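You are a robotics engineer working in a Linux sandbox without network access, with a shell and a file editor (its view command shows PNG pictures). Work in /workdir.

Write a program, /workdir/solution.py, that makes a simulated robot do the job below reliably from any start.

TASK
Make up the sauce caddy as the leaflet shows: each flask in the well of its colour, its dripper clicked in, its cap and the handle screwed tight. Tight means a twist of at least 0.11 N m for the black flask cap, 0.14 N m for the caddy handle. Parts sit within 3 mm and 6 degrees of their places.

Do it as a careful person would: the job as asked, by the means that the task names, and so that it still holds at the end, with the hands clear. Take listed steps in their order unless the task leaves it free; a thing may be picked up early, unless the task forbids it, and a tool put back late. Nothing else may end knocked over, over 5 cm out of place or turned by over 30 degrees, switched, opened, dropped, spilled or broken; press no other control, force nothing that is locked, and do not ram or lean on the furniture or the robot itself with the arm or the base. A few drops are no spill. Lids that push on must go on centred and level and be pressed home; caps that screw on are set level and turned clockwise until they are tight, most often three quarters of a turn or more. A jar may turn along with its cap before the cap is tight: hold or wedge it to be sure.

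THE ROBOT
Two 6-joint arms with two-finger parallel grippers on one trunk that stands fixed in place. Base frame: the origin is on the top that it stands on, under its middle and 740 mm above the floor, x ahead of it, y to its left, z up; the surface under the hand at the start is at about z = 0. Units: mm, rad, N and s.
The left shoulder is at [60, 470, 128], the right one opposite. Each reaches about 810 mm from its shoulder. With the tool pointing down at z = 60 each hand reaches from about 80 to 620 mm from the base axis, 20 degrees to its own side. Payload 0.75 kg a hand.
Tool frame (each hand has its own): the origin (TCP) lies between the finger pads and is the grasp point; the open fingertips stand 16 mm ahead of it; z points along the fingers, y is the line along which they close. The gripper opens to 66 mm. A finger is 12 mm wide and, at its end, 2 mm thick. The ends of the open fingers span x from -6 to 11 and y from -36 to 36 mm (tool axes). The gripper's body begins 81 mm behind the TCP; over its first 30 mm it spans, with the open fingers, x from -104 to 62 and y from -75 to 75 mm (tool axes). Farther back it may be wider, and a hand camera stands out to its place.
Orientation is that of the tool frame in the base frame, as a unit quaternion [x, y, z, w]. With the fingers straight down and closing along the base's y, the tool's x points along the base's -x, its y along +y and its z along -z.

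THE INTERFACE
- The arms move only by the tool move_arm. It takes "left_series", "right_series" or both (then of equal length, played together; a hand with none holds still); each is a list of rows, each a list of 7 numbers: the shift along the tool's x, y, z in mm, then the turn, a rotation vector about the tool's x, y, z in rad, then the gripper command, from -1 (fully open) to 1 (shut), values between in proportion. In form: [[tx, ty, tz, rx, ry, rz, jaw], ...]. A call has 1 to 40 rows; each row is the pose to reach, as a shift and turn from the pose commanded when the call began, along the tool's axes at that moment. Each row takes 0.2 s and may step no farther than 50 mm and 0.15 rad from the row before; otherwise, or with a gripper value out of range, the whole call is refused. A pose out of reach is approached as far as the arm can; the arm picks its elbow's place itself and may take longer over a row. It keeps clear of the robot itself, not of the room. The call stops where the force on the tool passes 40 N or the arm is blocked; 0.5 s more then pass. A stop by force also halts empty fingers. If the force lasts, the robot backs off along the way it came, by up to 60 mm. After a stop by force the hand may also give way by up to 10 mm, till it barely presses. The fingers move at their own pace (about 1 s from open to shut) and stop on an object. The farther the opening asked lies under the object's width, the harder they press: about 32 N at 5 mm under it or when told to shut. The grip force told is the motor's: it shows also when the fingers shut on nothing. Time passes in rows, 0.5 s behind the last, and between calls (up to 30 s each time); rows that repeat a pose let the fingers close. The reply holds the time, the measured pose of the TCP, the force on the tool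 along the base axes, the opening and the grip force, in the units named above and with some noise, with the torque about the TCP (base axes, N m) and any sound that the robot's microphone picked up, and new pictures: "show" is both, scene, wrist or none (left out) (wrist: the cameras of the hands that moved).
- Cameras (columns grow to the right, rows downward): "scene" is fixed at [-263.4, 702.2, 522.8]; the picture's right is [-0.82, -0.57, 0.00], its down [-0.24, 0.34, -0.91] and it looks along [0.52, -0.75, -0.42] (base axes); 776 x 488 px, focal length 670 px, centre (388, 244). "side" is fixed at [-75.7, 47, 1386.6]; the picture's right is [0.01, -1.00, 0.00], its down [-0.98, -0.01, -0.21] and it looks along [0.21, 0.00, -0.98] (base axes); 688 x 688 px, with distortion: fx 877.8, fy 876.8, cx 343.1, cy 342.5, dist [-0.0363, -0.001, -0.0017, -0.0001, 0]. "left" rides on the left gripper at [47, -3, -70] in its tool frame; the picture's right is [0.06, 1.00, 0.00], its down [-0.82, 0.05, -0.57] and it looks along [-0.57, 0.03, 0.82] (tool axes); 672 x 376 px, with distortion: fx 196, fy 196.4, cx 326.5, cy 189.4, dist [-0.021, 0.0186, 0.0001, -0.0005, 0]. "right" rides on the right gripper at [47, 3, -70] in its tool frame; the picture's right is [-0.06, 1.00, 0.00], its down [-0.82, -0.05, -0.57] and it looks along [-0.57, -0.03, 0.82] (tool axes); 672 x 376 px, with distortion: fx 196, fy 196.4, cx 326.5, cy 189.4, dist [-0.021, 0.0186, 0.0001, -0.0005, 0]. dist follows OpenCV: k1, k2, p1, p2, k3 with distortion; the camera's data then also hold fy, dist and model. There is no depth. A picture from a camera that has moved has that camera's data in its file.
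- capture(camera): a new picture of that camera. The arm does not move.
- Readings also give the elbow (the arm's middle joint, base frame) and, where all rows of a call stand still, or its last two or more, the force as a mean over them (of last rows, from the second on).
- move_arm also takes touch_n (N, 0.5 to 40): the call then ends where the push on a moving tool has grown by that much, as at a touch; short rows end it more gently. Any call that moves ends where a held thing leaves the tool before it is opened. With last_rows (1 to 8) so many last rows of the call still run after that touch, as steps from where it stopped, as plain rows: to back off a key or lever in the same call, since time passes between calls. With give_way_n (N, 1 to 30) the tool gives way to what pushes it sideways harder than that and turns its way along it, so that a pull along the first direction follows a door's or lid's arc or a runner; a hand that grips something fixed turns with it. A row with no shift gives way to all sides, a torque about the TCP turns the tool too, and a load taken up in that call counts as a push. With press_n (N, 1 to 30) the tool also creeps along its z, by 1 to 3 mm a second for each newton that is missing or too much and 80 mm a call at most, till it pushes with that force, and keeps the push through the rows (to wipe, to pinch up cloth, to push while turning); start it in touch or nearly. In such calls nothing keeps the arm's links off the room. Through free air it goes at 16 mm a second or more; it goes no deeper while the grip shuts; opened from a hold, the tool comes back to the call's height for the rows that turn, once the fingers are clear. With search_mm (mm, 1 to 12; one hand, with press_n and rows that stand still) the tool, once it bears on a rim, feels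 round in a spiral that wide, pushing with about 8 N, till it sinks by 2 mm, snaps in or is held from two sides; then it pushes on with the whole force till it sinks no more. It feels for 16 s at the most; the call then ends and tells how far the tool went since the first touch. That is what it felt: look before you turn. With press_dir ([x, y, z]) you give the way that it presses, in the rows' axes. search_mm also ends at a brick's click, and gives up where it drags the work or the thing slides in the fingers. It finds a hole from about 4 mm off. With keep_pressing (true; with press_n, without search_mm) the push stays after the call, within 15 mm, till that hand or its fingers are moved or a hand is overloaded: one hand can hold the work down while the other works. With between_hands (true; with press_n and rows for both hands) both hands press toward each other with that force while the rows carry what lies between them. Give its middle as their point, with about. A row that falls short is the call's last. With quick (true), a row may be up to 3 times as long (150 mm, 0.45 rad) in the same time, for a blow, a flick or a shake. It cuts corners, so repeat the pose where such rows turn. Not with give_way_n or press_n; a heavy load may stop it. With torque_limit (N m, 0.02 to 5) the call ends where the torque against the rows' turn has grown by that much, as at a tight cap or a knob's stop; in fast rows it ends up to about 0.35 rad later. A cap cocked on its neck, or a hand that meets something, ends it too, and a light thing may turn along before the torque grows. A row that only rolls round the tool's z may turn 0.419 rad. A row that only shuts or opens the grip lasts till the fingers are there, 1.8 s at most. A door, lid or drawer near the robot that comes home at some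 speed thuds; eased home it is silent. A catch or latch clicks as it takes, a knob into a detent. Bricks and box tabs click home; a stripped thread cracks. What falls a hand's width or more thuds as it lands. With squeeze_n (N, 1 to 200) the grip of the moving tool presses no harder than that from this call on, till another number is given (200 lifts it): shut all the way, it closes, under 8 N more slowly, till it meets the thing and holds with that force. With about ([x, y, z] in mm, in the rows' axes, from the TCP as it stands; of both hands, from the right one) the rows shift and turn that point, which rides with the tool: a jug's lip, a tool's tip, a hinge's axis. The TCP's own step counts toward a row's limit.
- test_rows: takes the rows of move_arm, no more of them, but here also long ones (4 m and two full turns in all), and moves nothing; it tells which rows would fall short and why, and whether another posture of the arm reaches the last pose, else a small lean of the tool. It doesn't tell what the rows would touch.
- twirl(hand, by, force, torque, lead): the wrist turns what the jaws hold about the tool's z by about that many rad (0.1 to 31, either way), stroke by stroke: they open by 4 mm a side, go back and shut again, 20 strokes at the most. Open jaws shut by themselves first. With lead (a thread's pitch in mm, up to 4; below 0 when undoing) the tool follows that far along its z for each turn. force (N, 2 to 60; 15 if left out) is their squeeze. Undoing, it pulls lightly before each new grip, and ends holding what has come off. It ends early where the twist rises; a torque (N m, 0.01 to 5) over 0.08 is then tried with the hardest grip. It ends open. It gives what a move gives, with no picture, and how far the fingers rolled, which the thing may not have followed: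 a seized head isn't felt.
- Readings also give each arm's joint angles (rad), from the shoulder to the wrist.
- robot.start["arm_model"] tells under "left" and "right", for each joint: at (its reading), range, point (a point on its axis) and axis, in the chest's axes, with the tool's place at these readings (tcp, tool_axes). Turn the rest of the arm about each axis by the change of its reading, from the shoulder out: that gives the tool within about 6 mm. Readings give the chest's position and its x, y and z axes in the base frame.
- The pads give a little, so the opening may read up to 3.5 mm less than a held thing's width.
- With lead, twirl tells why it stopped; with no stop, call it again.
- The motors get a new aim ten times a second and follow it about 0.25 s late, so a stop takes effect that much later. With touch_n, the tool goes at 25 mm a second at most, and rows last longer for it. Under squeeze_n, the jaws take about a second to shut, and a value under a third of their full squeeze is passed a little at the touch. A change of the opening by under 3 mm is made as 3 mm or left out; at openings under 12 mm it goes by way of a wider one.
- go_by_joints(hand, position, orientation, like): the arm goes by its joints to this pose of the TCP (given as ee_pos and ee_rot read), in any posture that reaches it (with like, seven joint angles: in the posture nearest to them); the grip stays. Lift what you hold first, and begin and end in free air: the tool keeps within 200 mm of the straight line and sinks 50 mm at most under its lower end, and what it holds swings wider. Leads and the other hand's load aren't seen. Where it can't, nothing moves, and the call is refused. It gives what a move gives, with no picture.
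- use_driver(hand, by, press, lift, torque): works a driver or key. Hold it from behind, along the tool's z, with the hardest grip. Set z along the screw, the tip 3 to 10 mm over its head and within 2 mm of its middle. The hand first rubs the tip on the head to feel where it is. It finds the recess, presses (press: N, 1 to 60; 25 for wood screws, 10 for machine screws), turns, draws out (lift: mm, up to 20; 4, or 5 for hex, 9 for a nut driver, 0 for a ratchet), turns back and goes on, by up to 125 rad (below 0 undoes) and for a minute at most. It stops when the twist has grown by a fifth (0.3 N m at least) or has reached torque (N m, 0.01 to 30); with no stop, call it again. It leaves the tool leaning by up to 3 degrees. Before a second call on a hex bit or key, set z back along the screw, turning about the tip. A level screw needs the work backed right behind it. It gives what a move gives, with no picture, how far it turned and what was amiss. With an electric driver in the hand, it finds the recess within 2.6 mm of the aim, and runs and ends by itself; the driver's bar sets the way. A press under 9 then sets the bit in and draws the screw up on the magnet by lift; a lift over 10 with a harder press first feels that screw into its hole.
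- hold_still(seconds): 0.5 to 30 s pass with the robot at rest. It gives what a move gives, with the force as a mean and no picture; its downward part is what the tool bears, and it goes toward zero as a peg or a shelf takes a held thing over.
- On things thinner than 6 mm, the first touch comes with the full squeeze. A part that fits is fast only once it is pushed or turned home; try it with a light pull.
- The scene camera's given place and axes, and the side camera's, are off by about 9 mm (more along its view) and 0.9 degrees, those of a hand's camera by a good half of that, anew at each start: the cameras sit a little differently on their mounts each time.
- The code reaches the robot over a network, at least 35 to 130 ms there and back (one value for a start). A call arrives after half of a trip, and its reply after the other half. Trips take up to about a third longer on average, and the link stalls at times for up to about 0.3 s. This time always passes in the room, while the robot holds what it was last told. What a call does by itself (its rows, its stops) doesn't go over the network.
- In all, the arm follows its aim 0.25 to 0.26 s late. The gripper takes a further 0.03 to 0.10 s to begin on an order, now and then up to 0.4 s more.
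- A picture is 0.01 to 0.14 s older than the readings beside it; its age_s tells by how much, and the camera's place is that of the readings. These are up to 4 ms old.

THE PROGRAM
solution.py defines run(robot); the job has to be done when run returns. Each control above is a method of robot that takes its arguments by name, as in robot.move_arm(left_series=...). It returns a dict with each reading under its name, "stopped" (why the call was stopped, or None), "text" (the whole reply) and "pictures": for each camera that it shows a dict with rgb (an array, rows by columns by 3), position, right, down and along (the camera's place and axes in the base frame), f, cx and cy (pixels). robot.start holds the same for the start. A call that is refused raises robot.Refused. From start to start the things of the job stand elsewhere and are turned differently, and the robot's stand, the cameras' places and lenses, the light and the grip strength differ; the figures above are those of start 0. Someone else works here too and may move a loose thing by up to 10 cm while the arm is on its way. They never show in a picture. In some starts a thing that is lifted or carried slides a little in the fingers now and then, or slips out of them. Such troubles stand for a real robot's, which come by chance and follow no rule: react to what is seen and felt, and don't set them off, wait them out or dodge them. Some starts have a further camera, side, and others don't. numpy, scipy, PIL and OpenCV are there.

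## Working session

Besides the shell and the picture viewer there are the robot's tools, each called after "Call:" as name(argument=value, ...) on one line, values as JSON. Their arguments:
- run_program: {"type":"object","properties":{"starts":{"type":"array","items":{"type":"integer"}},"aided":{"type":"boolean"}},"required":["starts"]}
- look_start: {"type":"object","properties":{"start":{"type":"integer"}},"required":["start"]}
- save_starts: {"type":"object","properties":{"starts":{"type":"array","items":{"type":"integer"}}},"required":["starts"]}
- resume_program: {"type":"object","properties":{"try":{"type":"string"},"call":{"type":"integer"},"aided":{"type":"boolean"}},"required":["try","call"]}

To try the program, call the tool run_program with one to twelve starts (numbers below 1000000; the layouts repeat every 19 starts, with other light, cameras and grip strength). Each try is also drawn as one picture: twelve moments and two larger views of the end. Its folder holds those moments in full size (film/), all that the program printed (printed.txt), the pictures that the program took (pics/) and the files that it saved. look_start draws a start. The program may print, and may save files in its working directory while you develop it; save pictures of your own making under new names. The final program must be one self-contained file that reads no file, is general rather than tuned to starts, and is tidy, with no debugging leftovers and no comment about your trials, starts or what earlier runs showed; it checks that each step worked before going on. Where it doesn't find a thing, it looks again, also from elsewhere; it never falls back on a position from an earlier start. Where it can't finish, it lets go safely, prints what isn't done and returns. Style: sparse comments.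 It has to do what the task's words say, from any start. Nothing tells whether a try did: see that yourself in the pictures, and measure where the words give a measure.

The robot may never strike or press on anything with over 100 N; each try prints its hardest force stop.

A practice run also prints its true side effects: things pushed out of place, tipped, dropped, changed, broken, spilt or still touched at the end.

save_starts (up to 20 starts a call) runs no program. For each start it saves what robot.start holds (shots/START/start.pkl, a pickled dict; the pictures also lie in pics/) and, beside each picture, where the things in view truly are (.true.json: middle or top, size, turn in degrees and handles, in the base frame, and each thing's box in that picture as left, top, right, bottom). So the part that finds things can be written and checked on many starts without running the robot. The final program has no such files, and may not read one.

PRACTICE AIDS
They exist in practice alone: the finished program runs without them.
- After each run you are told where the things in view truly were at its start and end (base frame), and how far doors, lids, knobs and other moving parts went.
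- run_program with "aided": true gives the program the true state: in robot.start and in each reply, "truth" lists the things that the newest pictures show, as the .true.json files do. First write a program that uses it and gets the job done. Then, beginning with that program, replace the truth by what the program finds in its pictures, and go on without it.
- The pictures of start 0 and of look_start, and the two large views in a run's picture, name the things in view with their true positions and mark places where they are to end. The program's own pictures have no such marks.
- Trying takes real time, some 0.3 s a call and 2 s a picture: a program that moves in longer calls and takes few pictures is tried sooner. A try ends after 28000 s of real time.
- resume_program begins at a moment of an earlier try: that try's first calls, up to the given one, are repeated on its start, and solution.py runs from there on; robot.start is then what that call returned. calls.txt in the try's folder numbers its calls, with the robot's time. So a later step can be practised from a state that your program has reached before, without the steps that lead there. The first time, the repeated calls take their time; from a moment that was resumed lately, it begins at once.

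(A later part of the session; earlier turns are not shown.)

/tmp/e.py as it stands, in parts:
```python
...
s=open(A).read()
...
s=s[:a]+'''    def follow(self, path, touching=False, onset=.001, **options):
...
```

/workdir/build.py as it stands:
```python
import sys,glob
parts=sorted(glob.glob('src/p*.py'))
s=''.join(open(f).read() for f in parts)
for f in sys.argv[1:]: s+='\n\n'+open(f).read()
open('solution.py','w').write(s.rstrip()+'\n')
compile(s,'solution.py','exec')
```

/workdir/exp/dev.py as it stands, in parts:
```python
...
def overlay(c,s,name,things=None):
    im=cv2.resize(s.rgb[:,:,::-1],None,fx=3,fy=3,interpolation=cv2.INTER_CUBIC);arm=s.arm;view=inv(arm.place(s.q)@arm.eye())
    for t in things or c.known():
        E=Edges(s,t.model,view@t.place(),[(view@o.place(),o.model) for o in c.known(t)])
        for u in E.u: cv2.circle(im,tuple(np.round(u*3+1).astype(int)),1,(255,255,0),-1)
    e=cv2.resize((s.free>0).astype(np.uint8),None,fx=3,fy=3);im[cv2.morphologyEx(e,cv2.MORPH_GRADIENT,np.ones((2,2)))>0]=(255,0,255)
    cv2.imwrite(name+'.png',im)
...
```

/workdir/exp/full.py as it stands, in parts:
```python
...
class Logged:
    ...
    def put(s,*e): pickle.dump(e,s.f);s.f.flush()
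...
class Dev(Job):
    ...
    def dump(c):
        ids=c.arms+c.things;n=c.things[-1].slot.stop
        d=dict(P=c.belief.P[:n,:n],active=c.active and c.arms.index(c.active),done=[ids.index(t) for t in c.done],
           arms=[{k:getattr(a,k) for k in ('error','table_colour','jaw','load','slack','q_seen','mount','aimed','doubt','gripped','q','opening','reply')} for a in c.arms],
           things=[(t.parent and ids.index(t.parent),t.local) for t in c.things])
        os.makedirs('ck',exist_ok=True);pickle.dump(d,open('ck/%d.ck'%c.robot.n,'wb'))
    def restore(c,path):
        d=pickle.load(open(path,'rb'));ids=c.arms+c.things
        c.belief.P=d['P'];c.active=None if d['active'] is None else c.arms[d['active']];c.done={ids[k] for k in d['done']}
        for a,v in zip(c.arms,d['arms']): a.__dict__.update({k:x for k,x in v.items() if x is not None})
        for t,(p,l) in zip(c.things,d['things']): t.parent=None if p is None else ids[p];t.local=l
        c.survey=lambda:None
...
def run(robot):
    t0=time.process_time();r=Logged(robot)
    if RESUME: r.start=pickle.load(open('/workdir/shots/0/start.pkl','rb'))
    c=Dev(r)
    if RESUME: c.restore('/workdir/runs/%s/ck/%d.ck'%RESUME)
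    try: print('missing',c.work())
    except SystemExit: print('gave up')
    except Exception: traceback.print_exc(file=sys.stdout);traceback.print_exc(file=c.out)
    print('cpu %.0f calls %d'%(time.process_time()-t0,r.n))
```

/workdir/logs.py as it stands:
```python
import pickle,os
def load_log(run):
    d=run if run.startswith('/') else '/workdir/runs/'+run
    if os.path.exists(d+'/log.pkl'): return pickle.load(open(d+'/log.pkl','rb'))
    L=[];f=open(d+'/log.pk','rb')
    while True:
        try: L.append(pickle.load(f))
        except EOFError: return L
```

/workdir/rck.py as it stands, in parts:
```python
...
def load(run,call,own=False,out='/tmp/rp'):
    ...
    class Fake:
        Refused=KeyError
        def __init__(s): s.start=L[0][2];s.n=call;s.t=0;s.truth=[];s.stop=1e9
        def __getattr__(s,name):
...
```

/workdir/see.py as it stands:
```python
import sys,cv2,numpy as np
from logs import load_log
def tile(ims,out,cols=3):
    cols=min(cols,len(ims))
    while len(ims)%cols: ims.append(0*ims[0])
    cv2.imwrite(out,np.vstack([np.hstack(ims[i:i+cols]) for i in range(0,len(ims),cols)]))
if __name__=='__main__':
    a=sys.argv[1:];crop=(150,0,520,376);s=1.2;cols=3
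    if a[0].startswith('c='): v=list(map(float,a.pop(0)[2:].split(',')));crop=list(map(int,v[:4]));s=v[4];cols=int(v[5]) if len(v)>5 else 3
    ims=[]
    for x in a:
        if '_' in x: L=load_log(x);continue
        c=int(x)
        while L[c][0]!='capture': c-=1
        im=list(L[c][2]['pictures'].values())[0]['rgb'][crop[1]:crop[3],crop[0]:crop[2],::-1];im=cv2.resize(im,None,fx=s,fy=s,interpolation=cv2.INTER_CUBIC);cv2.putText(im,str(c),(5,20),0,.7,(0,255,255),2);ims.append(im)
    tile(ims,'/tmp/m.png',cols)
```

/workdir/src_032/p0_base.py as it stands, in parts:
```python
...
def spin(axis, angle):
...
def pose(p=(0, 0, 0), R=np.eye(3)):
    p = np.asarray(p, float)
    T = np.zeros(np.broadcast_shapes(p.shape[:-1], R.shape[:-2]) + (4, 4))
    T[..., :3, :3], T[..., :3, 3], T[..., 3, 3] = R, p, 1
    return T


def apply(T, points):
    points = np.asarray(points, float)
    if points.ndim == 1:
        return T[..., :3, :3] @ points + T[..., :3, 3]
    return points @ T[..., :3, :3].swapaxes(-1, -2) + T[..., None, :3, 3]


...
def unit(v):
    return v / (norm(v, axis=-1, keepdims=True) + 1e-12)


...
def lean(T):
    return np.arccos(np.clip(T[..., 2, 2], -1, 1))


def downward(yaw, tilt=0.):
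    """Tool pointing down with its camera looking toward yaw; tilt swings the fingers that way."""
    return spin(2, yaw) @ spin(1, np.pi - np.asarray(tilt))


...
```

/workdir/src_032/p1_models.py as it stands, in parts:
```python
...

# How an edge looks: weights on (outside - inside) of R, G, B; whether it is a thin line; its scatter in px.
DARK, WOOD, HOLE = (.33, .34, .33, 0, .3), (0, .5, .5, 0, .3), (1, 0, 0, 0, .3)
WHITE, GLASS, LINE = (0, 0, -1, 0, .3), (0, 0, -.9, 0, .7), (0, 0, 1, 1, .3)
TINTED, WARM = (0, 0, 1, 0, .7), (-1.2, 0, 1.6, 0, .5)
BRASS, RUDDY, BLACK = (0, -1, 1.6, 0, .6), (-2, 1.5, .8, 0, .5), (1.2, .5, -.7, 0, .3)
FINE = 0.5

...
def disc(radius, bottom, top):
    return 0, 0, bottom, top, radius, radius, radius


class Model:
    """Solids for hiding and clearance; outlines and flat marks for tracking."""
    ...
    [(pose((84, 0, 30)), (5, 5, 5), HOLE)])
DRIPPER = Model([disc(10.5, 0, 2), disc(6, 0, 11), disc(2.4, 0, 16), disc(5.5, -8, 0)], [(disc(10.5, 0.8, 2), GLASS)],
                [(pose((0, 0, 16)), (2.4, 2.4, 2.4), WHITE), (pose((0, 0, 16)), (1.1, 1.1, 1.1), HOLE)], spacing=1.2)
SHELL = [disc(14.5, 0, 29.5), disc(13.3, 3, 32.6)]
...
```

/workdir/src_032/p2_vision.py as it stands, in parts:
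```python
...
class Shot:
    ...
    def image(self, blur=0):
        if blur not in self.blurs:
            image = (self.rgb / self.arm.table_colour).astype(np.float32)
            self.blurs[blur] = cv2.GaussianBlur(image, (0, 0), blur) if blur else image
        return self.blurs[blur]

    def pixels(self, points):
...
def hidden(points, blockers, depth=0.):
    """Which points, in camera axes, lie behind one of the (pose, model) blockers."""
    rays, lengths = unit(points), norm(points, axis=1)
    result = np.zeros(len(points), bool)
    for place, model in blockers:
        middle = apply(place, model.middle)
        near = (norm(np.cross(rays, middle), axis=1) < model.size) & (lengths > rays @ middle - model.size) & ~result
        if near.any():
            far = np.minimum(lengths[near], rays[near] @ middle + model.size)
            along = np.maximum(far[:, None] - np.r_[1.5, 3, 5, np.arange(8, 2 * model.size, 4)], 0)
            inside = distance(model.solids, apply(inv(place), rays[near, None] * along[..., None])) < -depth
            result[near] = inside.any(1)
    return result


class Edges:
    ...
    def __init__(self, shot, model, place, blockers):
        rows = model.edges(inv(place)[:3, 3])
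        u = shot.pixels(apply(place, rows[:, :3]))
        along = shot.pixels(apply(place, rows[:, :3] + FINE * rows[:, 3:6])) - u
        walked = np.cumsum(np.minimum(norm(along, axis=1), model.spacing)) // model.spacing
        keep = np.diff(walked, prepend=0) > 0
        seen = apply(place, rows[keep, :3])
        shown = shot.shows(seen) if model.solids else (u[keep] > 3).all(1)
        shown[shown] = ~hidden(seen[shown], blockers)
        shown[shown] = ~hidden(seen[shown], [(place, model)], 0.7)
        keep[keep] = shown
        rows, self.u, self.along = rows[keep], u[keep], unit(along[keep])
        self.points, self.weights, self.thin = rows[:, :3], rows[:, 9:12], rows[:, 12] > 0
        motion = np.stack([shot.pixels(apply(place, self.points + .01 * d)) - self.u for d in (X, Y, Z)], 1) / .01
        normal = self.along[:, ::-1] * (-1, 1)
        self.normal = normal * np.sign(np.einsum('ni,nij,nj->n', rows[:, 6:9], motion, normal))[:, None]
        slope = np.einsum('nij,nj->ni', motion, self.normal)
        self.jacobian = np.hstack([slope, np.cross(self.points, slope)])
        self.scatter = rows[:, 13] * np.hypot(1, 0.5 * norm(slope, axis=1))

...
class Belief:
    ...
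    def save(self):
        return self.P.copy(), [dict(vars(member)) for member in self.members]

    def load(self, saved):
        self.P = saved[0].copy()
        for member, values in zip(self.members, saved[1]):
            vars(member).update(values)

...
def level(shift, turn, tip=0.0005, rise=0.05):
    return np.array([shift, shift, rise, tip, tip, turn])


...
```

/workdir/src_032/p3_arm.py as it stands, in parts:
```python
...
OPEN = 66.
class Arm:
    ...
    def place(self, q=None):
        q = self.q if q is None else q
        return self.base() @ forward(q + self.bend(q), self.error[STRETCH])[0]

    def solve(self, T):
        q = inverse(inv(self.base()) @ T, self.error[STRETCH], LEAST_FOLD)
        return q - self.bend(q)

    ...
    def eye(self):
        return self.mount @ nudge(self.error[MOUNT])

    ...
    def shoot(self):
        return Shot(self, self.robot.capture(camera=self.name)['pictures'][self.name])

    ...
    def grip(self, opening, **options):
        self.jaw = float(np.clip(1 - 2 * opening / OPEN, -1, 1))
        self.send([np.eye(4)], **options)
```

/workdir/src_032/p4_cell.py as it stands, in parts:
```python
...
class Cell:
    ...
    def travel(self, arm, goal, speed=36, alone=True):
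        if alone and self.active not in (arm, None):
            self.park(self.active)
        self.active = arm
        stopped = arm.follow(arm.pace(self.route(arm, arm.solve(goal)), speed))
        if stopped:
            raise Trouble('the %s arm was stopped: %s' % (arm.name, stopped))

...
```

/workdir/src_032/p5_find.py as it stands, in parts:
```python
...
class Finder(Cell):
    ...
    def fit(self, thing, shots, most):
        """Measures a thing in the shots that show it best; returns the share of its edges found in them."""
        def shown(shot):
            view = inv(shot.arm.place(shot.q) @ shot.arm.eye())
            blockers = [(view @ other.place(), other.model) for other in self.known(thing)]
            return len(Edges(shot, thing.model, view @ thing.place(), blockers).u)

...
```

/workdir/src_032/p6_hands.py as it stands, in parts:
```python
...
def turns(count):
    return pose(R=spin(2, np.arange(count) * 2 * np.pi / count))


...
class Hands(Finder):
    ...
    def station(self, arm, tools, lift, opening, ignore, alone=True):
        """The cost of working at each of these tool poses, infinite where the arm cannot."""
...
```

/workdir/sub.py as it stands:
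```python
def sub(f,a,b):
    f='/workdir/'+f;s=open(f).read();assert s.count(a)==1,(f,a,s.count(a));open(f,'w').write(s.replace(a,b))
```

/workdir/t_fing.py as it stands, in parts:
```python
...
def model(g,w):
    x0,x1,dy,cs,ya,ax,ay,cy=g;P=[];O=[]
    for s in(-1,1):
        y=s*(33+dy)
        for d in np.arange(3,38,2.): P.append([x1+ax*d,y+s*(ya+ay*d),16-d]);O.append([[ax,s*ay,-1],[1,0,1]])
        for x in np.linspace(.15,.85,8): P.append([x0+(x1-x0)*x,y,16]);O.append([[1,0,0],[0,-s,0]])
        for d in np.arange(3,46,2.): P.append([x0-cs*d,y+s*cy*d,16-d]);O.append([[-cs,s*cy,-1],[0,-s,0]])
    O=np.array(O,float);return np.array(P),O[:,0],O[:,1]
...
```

```bash
cd /workdir && cat > exp/close.py <<'E'
def inspect(self, spot):
    for height in (60, 110, 170):
        tools = pose(spot) @ turns(4) @ pose((-35, 0, height), downward(0))
        costs = np.array([self.station(arm, tools, 20, OPEN, ()) for arm in self.arms])
        k = np.minimum(costs, 50).sum(1).argmin()
        arm, tools = self.arms[k], tools[costs[k] < np.inf]
        if len(tools) > 1:
            break
    shots = []
    for tool in tools[np.argsort(arm.solve(tools)[:, 5])]:
        self.travel(arm, tool)
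        shots.append(arm.shoot())
    return shots
def run(robot):
    truth=robot.start['truth']
    key={211:('032_start60',202),243:('032_start71',177),318:('032_start73',188)}[int(truth[0]['centre'][0])]
    r=Logged(robot);r.start=pickle.load(open('/workdir/shots/0/start.pkl','rb'));c=Dev(r);c.restore('/workdir/runs/%s/ck/%d.ck'%key)
    for arm in c.arms: arm.grip(66)
    for t in truth:
        n=t['name'].split()[0]
        if n in c.flasks and c.flasks[n].local is None:
            c.flasks[n].model=Model([disc(62,0,42)]);c.flasks[n].put(pose((*t['centre'][:2],0)),level(1,0))
    c.dump();out=[]
    for t in truth:
        if 'white' in t['name'] or 'black' in t['name'] or t['tilt']==90:
            n=r.n
            try: inspect(c,np.array(t['centre'])+(3,-3,0))
            except Trouble as e: print(e)
            out.append((t,n,r.n));print(t['name'],t['centre'],t['tilt'],n,r.n)
    pickle.dump(out,open('items.pk','wb'))
E
python build.py exp/full.py exp/close.py
```

```text
(no output)
```

Call:
resume_program(try="032_start71", call=177, aided=true)

```text
start 71: the program ran to its end; ended at 596 s after 98 calls; force stops 0; side effects: flask yellow was dropped, not set down; flask red was dropped, not set down; flask green was dropped, not set down; picture: runs/033_start71/film.png
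truly, at the start (base frame, mm): sauce caddy middle [243.0, 23.0, 20.0], turned -83.0 degrees; red sauce flask middle [319.0, 260.0, 62.0], turned 122.0 degrees; yellow sauce flask middle [325.0, 180.0, 62.0], turned 38.0 degrees; green sauce flask middle [217.0, 235.0, 62.0], turned 132.0 degrees; brown sauce flask middle [114.0, 159.0, 62.0], turned 19.0 degrees; white dripper middle [312.0, -102.0, 34.0], turned -88.0 degrees; black flask cap middle [228.0, -142.0, 16.0], turned -168.0 degrees; white dripper middle [313.0, -144.0, 34.0], turned -88.0 degrees; black flask cap middle [427.0, -79.0, 16.0], turned 119.0 degrees; white dripper middle [314.0, -186.0, 34.0], turned -88.0 degrees; black flask cap middle [139.0, -181.0, 16.0], turned 138.0 degrees; white dripper middle [316.0, -228.0, 34.0], turned -88.0 degrees; black flask cap middle [437.0, -168.0, 16.0], turned -108.0 degrees; caddy handle middle [85.0, -252.0, 10.0], turned -78.0 degrees; dripper holder middle [314.0, -186.0, 15.0], turned -88.0 degrees; leaflet middle [589.0, 34.0, 133.0], turned -95.0 degrees
truly, at the end (base frame, mm): sauce caddy middle [243.0, 23.0, 20.0], turned -83.0 degrees; red sauce flask middle [260.0, 341.0, 21.0], turned -56.0 degrees; yellow sauce flask middle [262.0, 265.0, 21.0], turned 36.0 degrees; green sauce flask middle [154.0, 351.0, 21.0], turned -18.0 degrees; brown sauce flask middle [114.0, 159.0, 62.0], turned 19.0 degrees; white dripper middle [347.0, -112.0, 9.0], turned -72.0 degrees; black flask cap middle [228.0, -144.0, 16.0], turned -164.0 degrees; white dripper middle [385.0, -146.0, 9.0], turned 32.0 degrees; black flask cap middle [370.0, -84.0, 16.0], turned 28.0 degrees; white dripper middle [250.0, -131.0, 9.0], turned -139.0 degrees; black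 flask cap middle [131.0, -221.0, 14.0], turned -91.0 degrees; white dripper middle [311.0, -189.0, 34.0], turned -69.0 degrees; black flask cap middle [401.0, -275.0, 16.0], turned 97.0 degrees; caddy handle middle [85.0, -252.0, 10.0], turned -78.0 degrees; dripper holder middle [312.0, -189.0, 15.0], turned -88.0 degrees; leaflet middle [589.0, 34.0, 133.0], turned -95.0 degrees
red sauce flask [260.0, 341.0, 21.0] 90 2 11
yellow sauce flask [262.0, 265.0, 21.0] 90 11 20
green sauce flask [154.0, 351.0, 21.0] 90 20 26
white dripper [347.0, -112.0, 9.0] 115 26 35
black flask cap [228.0, -144.0, 16.0] 0 35 44
white dripper [385.0, -146.0, 9.0] 115 44 53
black flask cap [370.0, -84.0, 16.0] 180 53 62
white dripper [250.0, -131.0, 9.0] 115 62 71
black flask cap [131.0, -221.0, 14.0] 88 71 80
white dripper [311.0, -189.0, 34.0] 0 80 89
black flask cap [401.0, -275.0, 16.0] 180 89 98
```

Call:
resume_program(try="032_start60", call=202, aided=true)

```text
start 60: the program ran to its end; ended at 645 s after 94 calls; force stops 4, the hardest at 50 N; side effects: none; picture: runs/034_start60/film.png
truly, at the start (base frame, mm): sauce caddy middle [211.0, 47.0, 20.0], turned 177.0 degrees; red sauce flask middle [347.0, -44.0, 62.0], turned -36.0 degrees; yellow sauce flask middle [410.0, 226.0, 62.0], turned -18.0 degrees; green sauce flask middle [202.0, 262.0, 62.0], turned -6.0 degrees; brown sauce flask middle [287.0, 303.0, 62.0], turned 14.0 degrees; white dripper middle [364.0, -123.0, 34.0], turned -106.0 degrees; black flask cap middle [88.0, -299.0, 16.0], turned -131.0 degrees; white dripper middle [352.0, -163.0, 34.0], turned -106.0 degrees; black flask cap middle [246.0, -323.0, 16.0], turned -174.0 degrees; white dripper middle [341.0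, -204.0, 34.0], turned -106.0 degrees; black flask cap middle [57.0, -139.0, 16.0], turned 6.0 degrees; white dripper middle [330.0, -244.0, 34.0], turned -106.0 degrees; black flask cap middle [120.0, -232.0, 16.0], turned 108.0 degrees; caddy handle middle [364.0, -291.0, 10.0], turned -53.0 degrees; dripper holder middle [341.0, -204.0, 15.0], turned -106.0 degrees; leaflet middle [601.0, 89.0, 133.0], turned -97.0 degrees
truly, at the end (base frame, mm): sauce caddy middle [211.0, 47.0, 20.0], turned 177.0 degrees; red sauce flask middle [248.0, -133.0, 21.0], turned -96.0 degrees; yellow sauce flask middle [311.0, 255.0, 21.0], turned 162.0 degrees; green sauce flask middle [110.0, 263.0, 21.0], turned -175.0 degrees; brown sauce flask middle [287.0, 303.0, 62.0], turned 14.0 degrees; white dripper middle [361.0, -129.0, 34.0], turned -131.0 degrees; black flask cap middle [253.0, -217.0, 20.0], turned 174.0 degrees; white dripper middle [350.0, -169.0, 34.0], turned -61.0 degrees; black flask cap middle [204.0, -166.0, 14.0], turned -128.0 degrees; white dripper middle [429.0, -159.0, 9.0], turned 173.0 degrees; black flask cap middle [76.0, -271.0, 16.0], turned 17.0 degrees; white dripper middle [335.0, -243.0, 42.0], turned -104.0 degrees; black flask cap middle [117.0, -233.0, 16.0], turned 106.0 degrees; caddy handle middle [364.0, -291.0, 10.0], turned -53.0 degrees; dripper holder middle [338.0, -209.0, 15.0], turned -106.0 degrees
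red sauce flask [248.0, -133.0, 21.0] 90 2 10
yellow sauce flask [311.0, 255.0, 21.0] 90 10 16
green sauce flask [110.0, 263.0, 21.0] 90 16 25
white dripper [361.0, -129.0, 34.0] 0 25 34
black flask cap [253.0, -217.0, 20.0] 126 34 43
white dripper [350.0, -169.0, 34.0] 0 43 52
black flask cap [204.0, -166.0, 14.0] 88 52 61
white dripper [429.0, -159.0, 9.0] 115 61 70
black flask cap [76.0, -271.0, 16.0] 0 70 77
white dripper [335.0, -243.0, 42.0] 0 77 85
black flask cap [117.0, -233.0, 16.0] 0 85 94
```

Call:
resume_program(try="032_start73", call=188, aided=true)

```text
start 73: the program ran to its end; ended at 600 s after 82 calls; force stops 0; side effects: none; picture: runs/035_start73/film.png
truly, at the start (base frame, mm): sauce caddy middle [318.0, -45.0, 20.0], turned -92.0 degrees; red sauce flask middle [354.0, 125.0, 62.0], turned 80.0 degrees; yellow sauce flask middle [285.0, 142.0, 62.0], turned 25.0 degrees; green sauce flask middle [135.0, 250.0, 62.0], turned 131.0 degrees; brown sauce flask middle [450.0, 91.0, 62.0], turned -113.0 degrees; white dripper middle [401.0, -179.0, 34.0], turned -94.0 degrees; black flask cap middle [293.0, -214.0, 16.0], turned -115.0 degrees; white dripper middle [398.0, -221.0, 34.0], turned -94.0 degrees; black flask cap middle [117.0, -164.0, 16.0], turned 83.0 degrees; white dripper middle [395.0, -263.0, 34.0], turned -94.0 degrees; black flask cap middle [198.0, -268.0, 16.0], turned -131.0 degrees; white dripper middle [392.0, -304.0, 34.0], turned -94.0 degrees; black flask cap middle [207.0, -427.0, 16.0], turned -100.0 degrees; caddy handle middle [475.0, -33.0, 10.0], turned -13.0 degrees; dripper holder middle [395.0, -263.0, 15.0], turned -94.0 degrees
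truly, at the end (base frame, mm): sauce caddy middle [318.0, -45.0, 20.0], turned -92.0 degrees; red sauce flask middle [336.0, 134.0, 62.0], turned 83.0 degrees; yellow sauce flask middle [274.0, 254.0, 21.0], turned -89.0 degrees; green sauce flask middle [118.0, 243.0, 62.0], turned 149.0 degrees; brown sauce flask middle [450.0, 91.0, 62.0], turned -113.0 degrees; white dripper middle [398.0, -181.0, 34.0], turned -94.0 degrees; black flask cap middle [336.0, -177.0, 16.0], turned -127.0 degrees; white dripper middle [405.0, -223.0, 37.0], turned -94.0 degrees; black flask cap middle [143.0, -163.0, 14.0], turned 82.0 degrees; white dripper middle [214.0, -271.0, 8.0], turned 16.0 degrees; black flask cap middle [189.0, -264.0, 16.0], turned -130.0 degrees; white dripper middle [267.0, -283.0, 9.0], turned 77.0 degrees; black flask cap middle [208.0, -428.0, 16.0], turned -98.0 degrees; caddy handle middle [475.0, -33.0, 10.0], turned -13.0 degrees; dripper holder middle [392.0, -264.0, 15.0], turned -94.0 degrees
yellow sauce flask [274.0, 254.0, 21.0] 90 2 11
white dripper [398.0, -181.0, 34.0] 0 11 20
black flask cap [336.0, -177.0, 16.0] 0 20 29
white dripper [405.0, -223.0, 37.0] 90 29 38
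black flask cap [143.0, -163.0, 14.0] 88 38 47
white dripper [214.0, -271.0, 8.0] 115 47 56
black flask cap [189.0, -264.0, 16.0] 0 56 65
white dripper [267.0, -283.0, 9.0] 115 65 74
black flask cap [208.0, -428.0, 16.0] 0 74 82
```

```bash
cd /workdir && cat > cl.py <<'E'
"""close-up data: items(kind) yields g, c, truth item, shots"""
import pickle,glob,os,numpy as np
from rck import load,overlay
RUNS=['033_start71','034_start60','035_start73']
def items(kind,runs=RUNS):
    for run in runs:
        call=int(os.path.basename(glob.glob('/workdir/runs/%s/ck/*'%run)[0])[:-3])
        g,c,L=load(run,call)
        for f in c.flasks.values():
            if f.local is not None and abs(f.local[0,0]-1)<1e-12: f.local=None
        for t,a,b in pickle.load(open('/workdir/runs/%s/items.pk'%run,'rb')):
            if kind not in t['name']: continue
            shots=[]
            for n,k,o in L[a+1:b+1]:
                if n=='capture':
                    arm=c.arms[k['camera']=='right'];shots.append(g['Shot'](arm,o['pictures'][arm.name]))
            yield g,c,t,shots
def crop(g,s,p,h=40,k=3,im=None):
    import cv2
    u=s.pixels(g['apply'](g['inv'](s.arm.place(s.q)@s.arm.eye()),p))
    if im is None: im=cv2.resize(s.rgb[:,:,::-1],None,fx=k,fy=k,interpolation=cv2.INTER_CUBIC)
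    return cv2.getRectSubPix(np.ascontiguousarray(im),(2*h*k,2*h*k),tuple(map(float,np.round(u)*k+.5)))
E
cat > tmp.py <<'E'
from cl import *
from see import tile
import cv2
ims=[]
for g,c,t,shots in items('white'):
    row=[crop(g,s,t['centre'],30) for s in shots];row+=[0*row[0]]*(4-len(row));cv2.putText(row[0],'%d z%d'%(t['tilt'],t['centre'][2]),(3,15),0,.5,(255,0,0),1);ims+=row
tile(ims,'/tmp/m.png',8)
E
python tmp.py
```

```text
Traceback (most recent call last):
  File "/workdir/tmp.py", line 5, in <module>
    for g,c,t,shots in items('white'):
                       ~~~~~^^^^^^^^^
  File "/workdir/cl.py", line 8, in items
    g,c,L=load(run,call)
          ~~~~^^^^^^^^^^
  File "/workdir/rck.py", line 28, in load
    c=g['Dev'](Fake());c.dump=lambda:None
  File "<string>", line 1619, in __init__
  File "<string>", line 1451, in __init__
  File "<string>", line 744, in __init__
  File "<string>", line 541, in __init__
KeyError: 'left'
```

View /tmp/m.png

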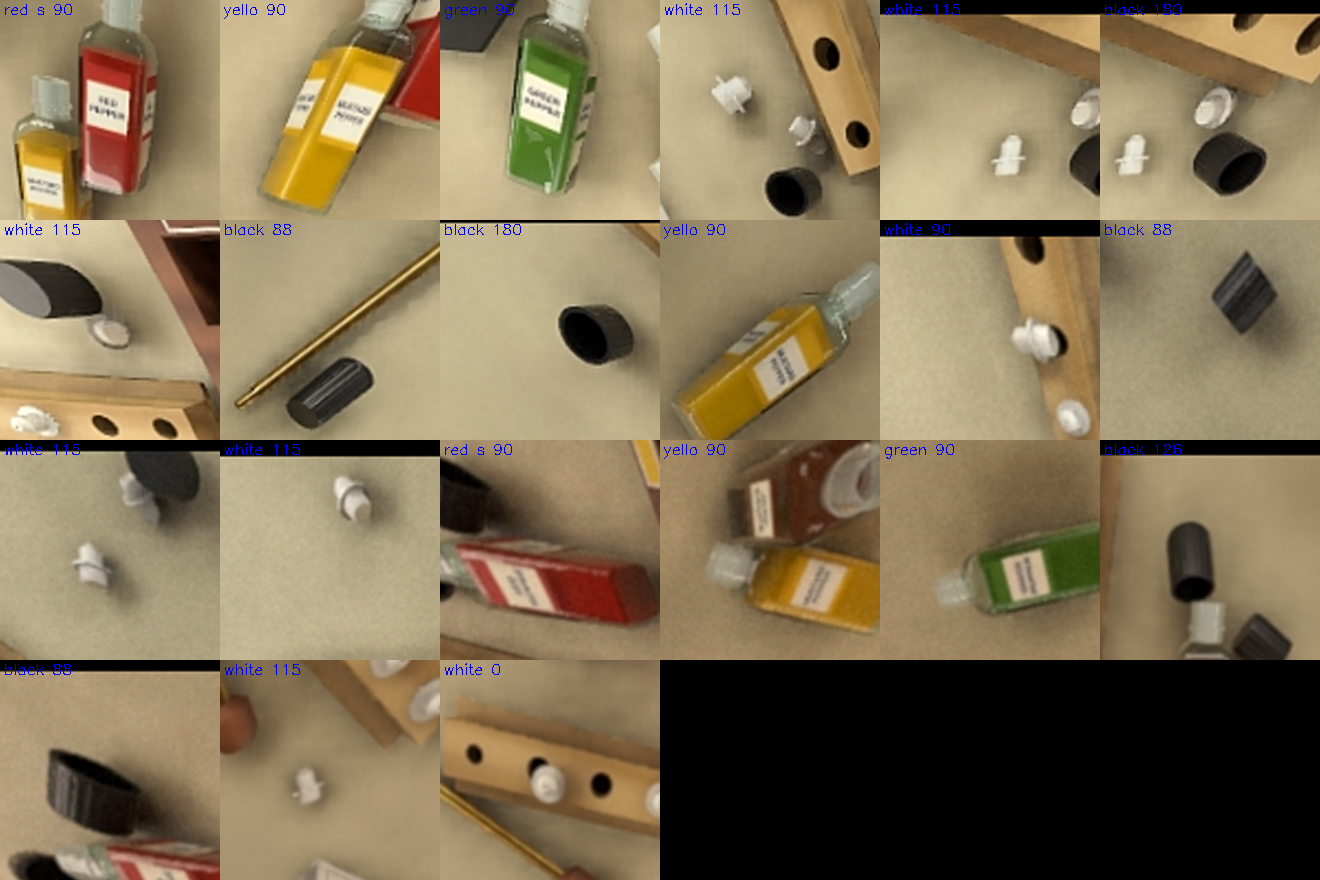

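```bash
cd /workdir && rm /tmp/m.png; python - <<'E'
from sub import sub
sub('rck.py',"s.start=L[0][2];","s.start=L[0][2] if 'left' in L[0][2].get('pictures',{}) and 'right' in L[0][2]['pictures'] else pickle.load(open('/workdir/shots/0/start.pkl','rb'));")
E
python tmp.py && ls /tmp/m.png
```

```text
/tmp/m.png
```

View /tmp/m.png

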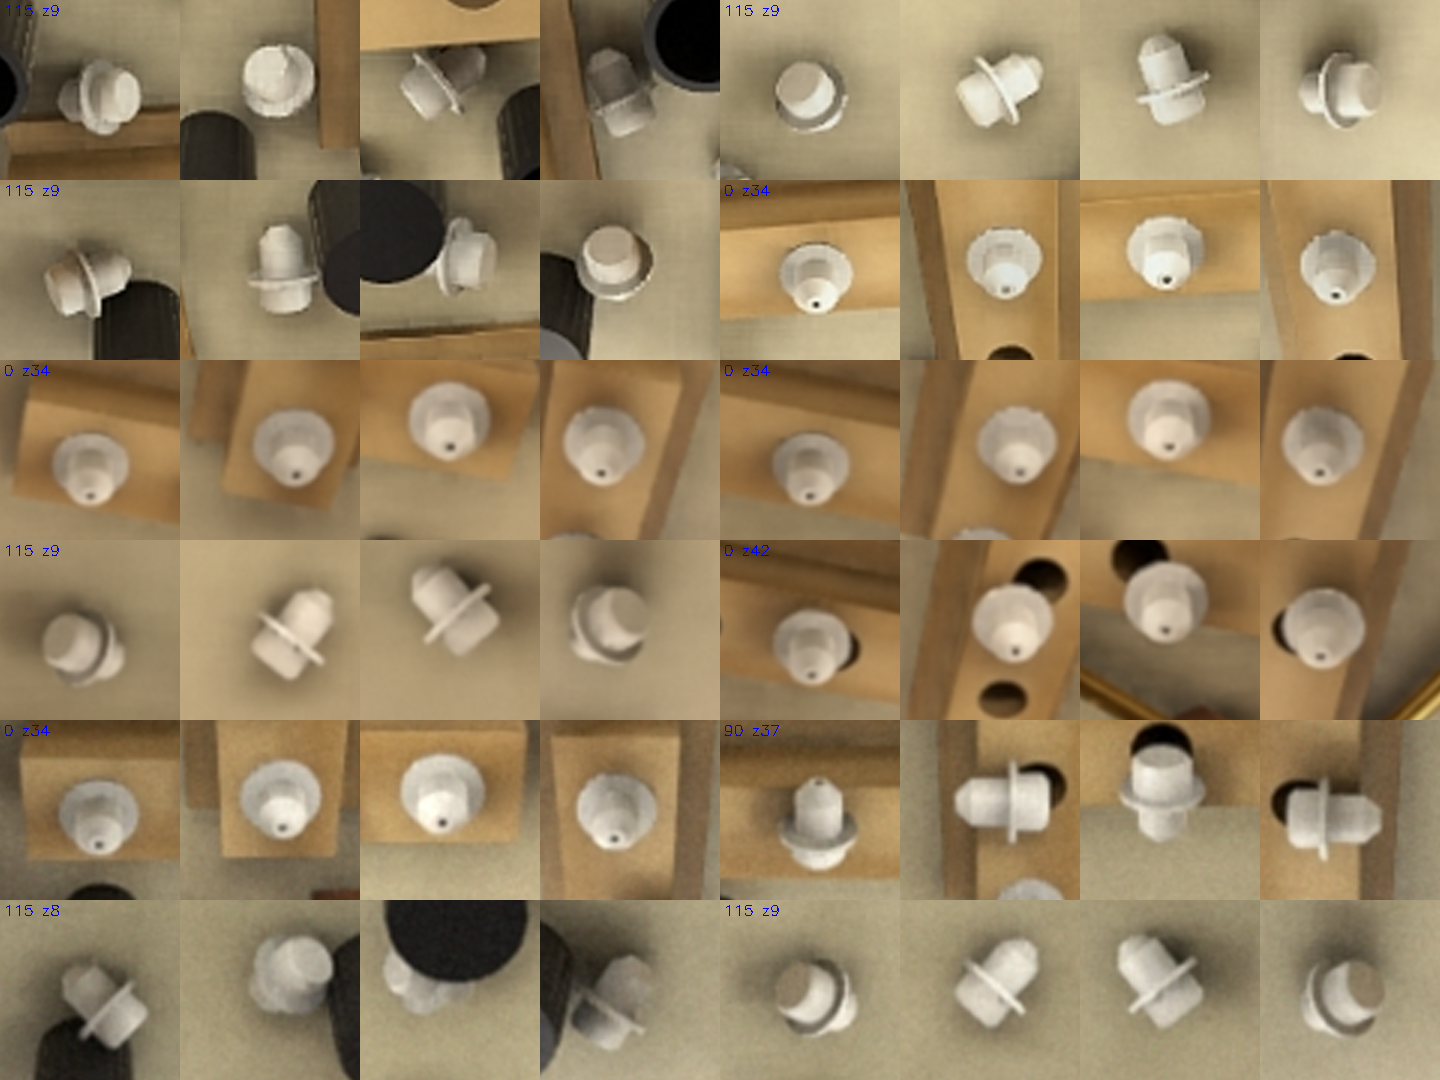

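```bash
cd /workdir && python - <<'E'
from sub import sub
sub('src/p1_models.py','''# How an edge looks: weights on (outside - inside) of R, G, B; whether it is a thin line; its scatter in px.
DARK, WOOD, HOLE = (.33, .34, .33, 0, .3), (0, .5, .5, 0, .3), (1, 0, 0, 0, .3)
WHITE, GLASS, LINE = (0, 0, -1, 0, .3), (0, 0, -.9, 0, .7), (0, 0, 1, 1, .3)
TINTED, WARM = (0, 0, 1, 0, .7), (-1.2, 0, 1.6, 0, .5)
BRASS, RUDDY, BLACK = (0, -1, 1.6, 0, .6), (-2, 1.5, .8, 0, .5), (1.2, .5, -.7, 0, .3)
''','''# How an edge looks: weights on (outside - inside) of R, G, B; its kind; its scatter in px.
# A step shows against anything, a silhouette only against other things, and a thin line has two sides.
STEP, SILHOUETTE, THIN = range(3)
DARK, WOOD, HOLE = (.33, .34, .33, STEP, .3), (0, .5, .5, STEP, .3), (1, 0, 0, STEP, .3)
WHITE, GLASS, LINE = (0, 0, -1, STEP, .3), (0, 0, -.9, STEP, .7), (0, 0, 1, THIN, .3)
TINTED, WARM, PALE = (0, 0, 1, STEP, .7), (-1.2, 0, 1.6, STEP, .5), (0, .6, -1.5, SILHOUETTE, .6)
BRASS, RUDDY, BLACK = (0, -1, 1.6, STEP, .6), (-2, 1.5, .8, STEP, .5), (1.2, .5, -.7, STEP, .3)
''')
sub('src/p1_models.py','''DRIPPER = Model([disc(10.5, 0, 2), disc(6, 0, 11), disc(2.4, 0, 16), disc(5.5, -8, 0)], [(disc(10.5, 0.8, 2), GLASS)],
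''','''SPOUT = [disc(7, -8, 0), disc(6, 0, 11.5), disc(4.3, 10, 14), disc(2.4, 12, 16)]
DRIPPER = Model([disc(10.5, -.6, 2), *SPOUT], [(disc(10.5, 0.8, 2), GLASS), *((part, PALE) for part in SPOUT)],
''')
sub('src/p2_vision.py','''np.r_[1.5, 3, 5, np.arange(8, 2 * model.size, 4)], 0)''','''np.r_[1.5, 3, np.arange(5, 2 * model.size, min(model.size / 18, 4))], 0)''')
sub('src/p2_vision.py','''        shown[shown] = ~hidden(seen[shown], [(place, model)], 0.7)
''','''        beyond = seen + unit(seen) * model.size * (rows[keep, 12:13] == SILHOUETTE)
        shown[shown] = ~hidden(beyond[shown], [(place, model)], 0.7)
''')
sub('src/p2_vision.py','rows[:, 12] > 0','rows[:, 12] == THIN')
E
python build.py exp/full.py
cat > tmp.py <<'E'
from cl import *
from see import tile
import cv2,time,sys
np.set_printoptions(precision=1,suppress=True,linewidth=200)
ims=[];kind=sys.argv[1]
for g,c,t,shots in items(kind):
    globals().update({k:g[k] for k in 'pose spin level lean apply turns'.split()})
    th=next(d for d in (c.drippers if kind=='white' else c.caps) if d.local is None);t0=time.time()
    c.fit(c.holder,shots,4)
    before=c.belief.save();res=[]
    for tilt,n in (((0,1),(65,8),(115,8)) if kind=='white' else ((0,1),(90,8),(180,1))):
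        for T in turns(n):
            th.put(pose(np.array(t['centre'])+(1.5,-1.5,1))@T@pose(R=spin(1,np.radians(tilt)))@pose(-th.model.middle),level(2,.2,.15,2))
            s1=c.fit(th,shots,4);s2=c.fit(th,shots,4);res.append((s2,s1,th.local,c.belief.save()));c.belief.load(before)
    res.sort(key=lambda r:-r[0]);c.belief.load(res[0][3]);b=res[0]
    oth=[r for r in res if r[2][:3,2]@b[2][:3,2]<.9]
    print(t['centre'],t['tilt'],t['yaw'],'->',apply(b[2],th.model.middle),np.degrees(lean(b[2])).round(),'%.2f %.2f'%b[:2],'n',len(res)-len(oth),'next %.2f %.2f'%oth[0][:2],np.degrees(lean(oth[0][2])).round(),'dot %.1f'%(oth[0][2][:3,2]@b[2][:3,2]),'%.0fs'%(time.time()-t0))
    h,k=(30,3) if kind=='white' else (45,2)
    row=[crop(g,s,t['centre'],h,k,overlay(g,c,s,[th],(0,0,672,376),k)) for s in shots];row+=[0*row[0]]*(4-len(row));ims+=row
    c.belief.load(before)
tile(ims,'/tmp/m.png',8)
E
python tmp.py white
```

```text
[347.0, -112.0, 9.0] 115 -72.0 -> [ 344.24 -112.84    7.6 ] 115.0 0.82 0.83 n 2 next 0.73 0.71 5.0 dot -0.5 7s
[385.0, -146.0, 9.0] 115 32.0 -> [ 381.98 -146.94    8.4 ] 115.0 0.84 0.83 n 2 next 0.60 0.56 7.0 dot -0.4 6s
[250.0, -131.0, 9.0] 115 -139.0 -> [ 247.26 -131.61    8.46] 114.0 0.82 0.81 n 3 next 0.64 0.60 87.0 dot -0.9 7s
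[311.0, -189.0, 34.0] 0 -69.0 -> [ 308.06 -190.11   33.2 ] 1.0 0.90 0.88 n 1 next 0.81 0.64 137.0 dot -0.7 7s
[361.0, -129.0, 34.0] 0 -131.0 -> [ 355.77 -128.57   33.43] 1.0 0.90 0.89 n 1 next 0.87 0.52 147.0 dot -0.8 6s
[350.0, -169.0, 34.0] 0 -61.0 -> [ 344.39 -168.71   33.4 ] 1.0 0.89 0.90 n 1 next 0.75 0.66 136.0 dot -0.7 7s
[429.0, -159.0, 9.0] 115 173.0 -> [ 423.04 -158.91    8.44] 114.0 0.83 0.79 n 3 next 0.53 0.54 123.0 dot -0.5 6s
[335.0, -243.0, 42.0] 0 -104.0 -> [ 329.85 -243.3    41.5 ] 1.0 0.91 0.91 n 1 next 0.68 0.56 136.0 dot -0.7 11s
[398.0, -181.0, 34.0] 0 -94.0 -> [ 395.31 -182.82   33.  ] 1.0 0.90 0.90 n 1 next 0.74 0.73 124.0 dot -0.6 5s
[405.0, -223.0, 37.0] 90 -94.0 -> [ 402.84 -225.01   36.1 ] 85.0 0.79 0.78 n 3 next 0.60 0.59 114.0 dot 0.8 5s
[214.0, -271.0, 8.0] 115 16.0 -> [ 210.79 -273.55    7.88] 116.0 0.82 0.71 n 3 next 0.70 0.57 60.0 dot -1.0 5s
[267.0, -283.0, 9.0] 115 77.0 -> [ 264.33 -286.      8.3 ] 116.0 0.83 0.81 n 3 next 0.53 0.50 116.0 dot -0.5 8s
```

View /tmp/m.png

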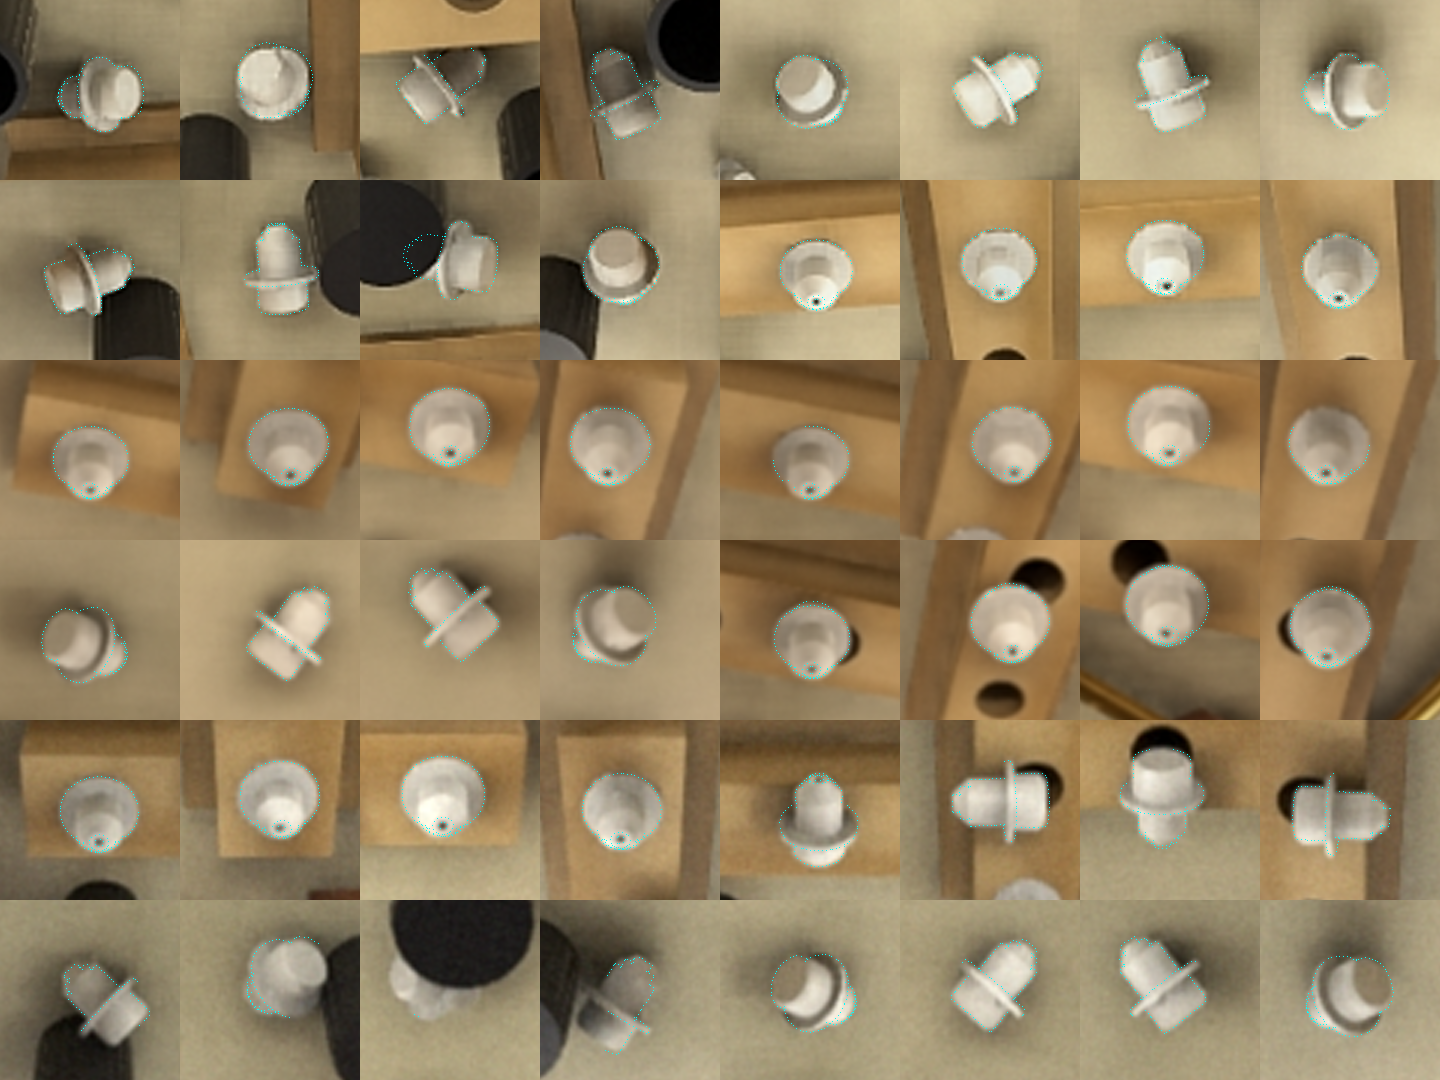

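```bash
cd /workdir && cp tmp.py t_close.py && sed -i "s#'/tmp/m.png'#'/tmp/m_%s.png'%kind#" t_close.py && python t_close.py black
```

```text
[228.0, -144.0, 16.0] 0 -164.0 -> [ 224.69 -145.11   14.64] 179.0 0.90 0.90 n 1 next 0.75 0.76 0.0 dot -1.0 3s
[370.0, -84.0, 16.0] 180 28.0 -> [367.72 -84.69  14.63] 179.0 0.88 0.87 n 1 next 0.67 0.69 2.0 dot -1.0 2s
[131.0, -221.0, 14.0] 88 -91.0 -> [ 127.49 -222.62   15.02] 88.0 0.72 0.71 n 1 next 0.66 0.65 91.0 dot -1.0 3s
[401.0, -275.0, 16.0] 180 97.0 -> [ 398.63 -276.4    17.01] 180.0 0.91 0.91 n 1 next 0.68 0.68 0.0 dot -1.0 3s
[253.0, -217.0, 20.0] 126 174.0 -> [ 247.71 -216.74   19.43] 73.0 0.49 0.37 n 1 next 0.44 0.35 3.0 dot 0.3 4s
[204.0, -166.0, 14.0] 88 -128.0 -> [ 198.81 -166.14   13.65] 88.0 0.75 0.74 n 1 next 0.71 0.72 92.0 dot -1.0 3s
[76.0, -271.0, 16.0] 0 17.0 -> [  71.05 -272.2    14.63] 179.0 0.90 0.61 n 1 next 0.76 0.75 0.0 dot -1.0 2s
[117.0, -233.0, 16.0] 0 106.0 -> [ 111.52 -234.5    13.53] 180.0 0.91 0.94 n 1 next 0.85 0.83 0.0 dot -1.0 2s
[336.0, -177.0, 16.0] 0 -127.0 -> [ 333.52 -179.46   14.2 ] 180.0 0.91 0.92 n 1 next 0.85 0.83 0.0 dot -1.0 2s
[143.0, -163.0, 14.0] 88 82.0 -> [ 139.26 -166.21   13.6 ] 88.0 0.73 0.73 n 1 next 0.65 0.51 97.0 dot -1.0 2s
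[189.0, -264.0, 16.0] 0 -130.0 -> [ 185.62 -267.08   14.06] 179.0 0.91 0.91 n 1 next 0.78 0.78 1.0 dot -1.0 2s
[208.0, -428.0, 16.0] 0 -98.0 -> [ 205.75 -431.87   15.05] 179.0 0.92 0.92 n 1 next 0.75 0.75 0.0 dot -1.0 2s
```

```bash
cd /workdir && python - <<'E'
from sub import sub
sub('src/p1_models.py','(1.2, .5, -.7, STEP, .3)','(1.2, .5, -.7, SILHOUETTE, .3)')
sub('t_close.py',"    h,k=(30,3)","""    if kind=='black':
        o=[]
        for s in shots:
            V=g['inv'](s.arm.place(s.q)@s.arm.eye())@th.place();eye=g['unit'](g['inv'](V)[:3,3]-(0,0,16))
            pts=np.array([(x,y,32.6*(eye[2]>0)) for x in (-5,0,5) for y in (-5,0,5)]);side=g['unit'](eye*(1,1,0))*14.5+[(0,0,z) for z in (8,12,16,20,24)]
            br=lambda p:np.median(g['sample'](s.image(),s.pixels(apply(V,p))).mean(-1))
            o.append('%5.2f e%.2f s%.2f'%(eye[2],br(pts),br(side)))
        print('      ',' | '.join(o))
    h,k=(30,3)""")
E
python build.py exp/full.py; python t_close.py black
```

```text
[228.0, -144.0, 16.0] 0 -164.0 -> [ 224.72 -145.31   14.64] 179.0 0.90 0.90 n 1 next 0.81 0.81 0.0 dot -1.0 2s
       -0.81 e0.36 s0.20 | -0.82 e0.22 s0.27 | -0.83 e0.22 s0.30 | -0.83 e0.49 s0.16
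[370.0, -84.0, 16.0] 180 28.0 -> [367.74 -84.67  14.65] 179.0 0.88 0.88 n 1 next 0.73 0.77 0.0 dot -1.0 2s
       -0.81 e0.00 s0.28 | -0.81 e0.03 s0.30 | -0.84 e0.01 s0.26 | -0.84 e0.01 s0.23
[131.0, -221.0, 14.0] 88 -91.0 -> [ 127.45 -222.01   14.18] 88.0 0.87 0.87 n 1 next 0.80 0.79 92.0 dot -1.0 3s
        0.63 e0.23 s0.34 |  0.06 e0.34 s0.71 | -0.51 e0.06 s0.22 |  0.10 e0.46 s0.22
[401.0, -275.0, 16.0] 180 97.0 -> [ 398.48 -276.46   16.99] 180.0 0.91 0.90 n 1 next 0.79 0.79 1.0 dot -1.0 2s
       -0.79 e0.01 s0.26 | -0.81 e0.05 s0.33 | -0.84 e0.01 s0.31 | -0.82 e0.01 s0.24
[253.0, -217.0, 20.0] 126 174.0 -> [ 248.05 -217.03   19.07] 120.0 0.76 0.48 n 1 next 0.46 0.47 63.0 dot -1.0 3s
       -0.33 e0.01 s0.48 |  0.04 e0.48 s0.66 | -0.47 e0.01 s0.40 | -0.86 e0.00 s0.53
[204.0, -166.0, 14.0] 88 -128.0 -> [ 198.79 -166.27   13.68] 88.0 0.89 0.88 n 1 next 0.83 0.83 92.0 dot -1.0 2s
        0.49 e0.29 s0.21 |  0.39 e0.30 s0.31 | -0.34 e0.02 s0.30 | -0.22 e0.15 s0.20
[76.0, -271.0, 16.0] 0 17.0 -> [  70.81 -272.47   14.43] 180.0 0.91 0.91 n 1 next 0.84 0.84 0.0 dot -1.0 2s
       -0.83 e0.35 s0.21 | -0.85 e0.20 s0.24 | -0.87 e0.19 s0.28
[117.0, -233.0, 16.0] 0 106.0 -> [ 111.56 -234.49   13.51] 180.0 0.93 0.94 n 1 next 0.91 0.91 0.0 dot -1.0 2s
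       -0.83 e0.30 s0.21 | -0.85 e0.21 s0.23 | -0.88 e0.19 s0.25 | -0.86 e0.45 s0.21
[336.0, -177.0, 16.0] 0 -127.0 -> [ 333.44 -179.33   16.44] 0.0 0.92 0.93 n 1 next 0.92 0.93 179.0 dot -1.0 2s
        0.82 e0.32 s0.18 |  0.85 e0.22 s0.28 |  0.87 e0.19 s0.29 |  0.85 e0.57 s0.18
[143.0, -163.0, 14.0] 88 82.0 -> [ 139.22 -166.16   13.6 ] 88.0 0.90 0.92 n 2 next 0.83 0.82 91.0 dot -1.0 2s
        0.60 e0.23 s0.30 |  0.10 e0.54 s0.61 | -0.46 e0.06 s0.25 |  0.08 e0.61 s0.27
[189.0, -264.0, 16.0] 0 -130.0 -> [ 185.6  -267.1    14.07] 179.0 0.91 0.91 n 1 next 0.86 0.87 0.0 dot -1.0 2s
       -0.84 e0.32 s0.21 | -0.86 e0.25 s0.28 | -0.86 e0.18 s0.24 | -0.84 e0.55 s0.20
[208.0, -428.0, 16.0] 0 -98.0 -> [ 205.97 -431.86   15.06] 179.0 0.92 0.91 n 1 next 0.83 0.83 0.0 dot -1.0 1s
       -0.83 e0.31 s0.24 | -0.86 e0.27 s0.33 | -0.84 e0.61 s0.23
```

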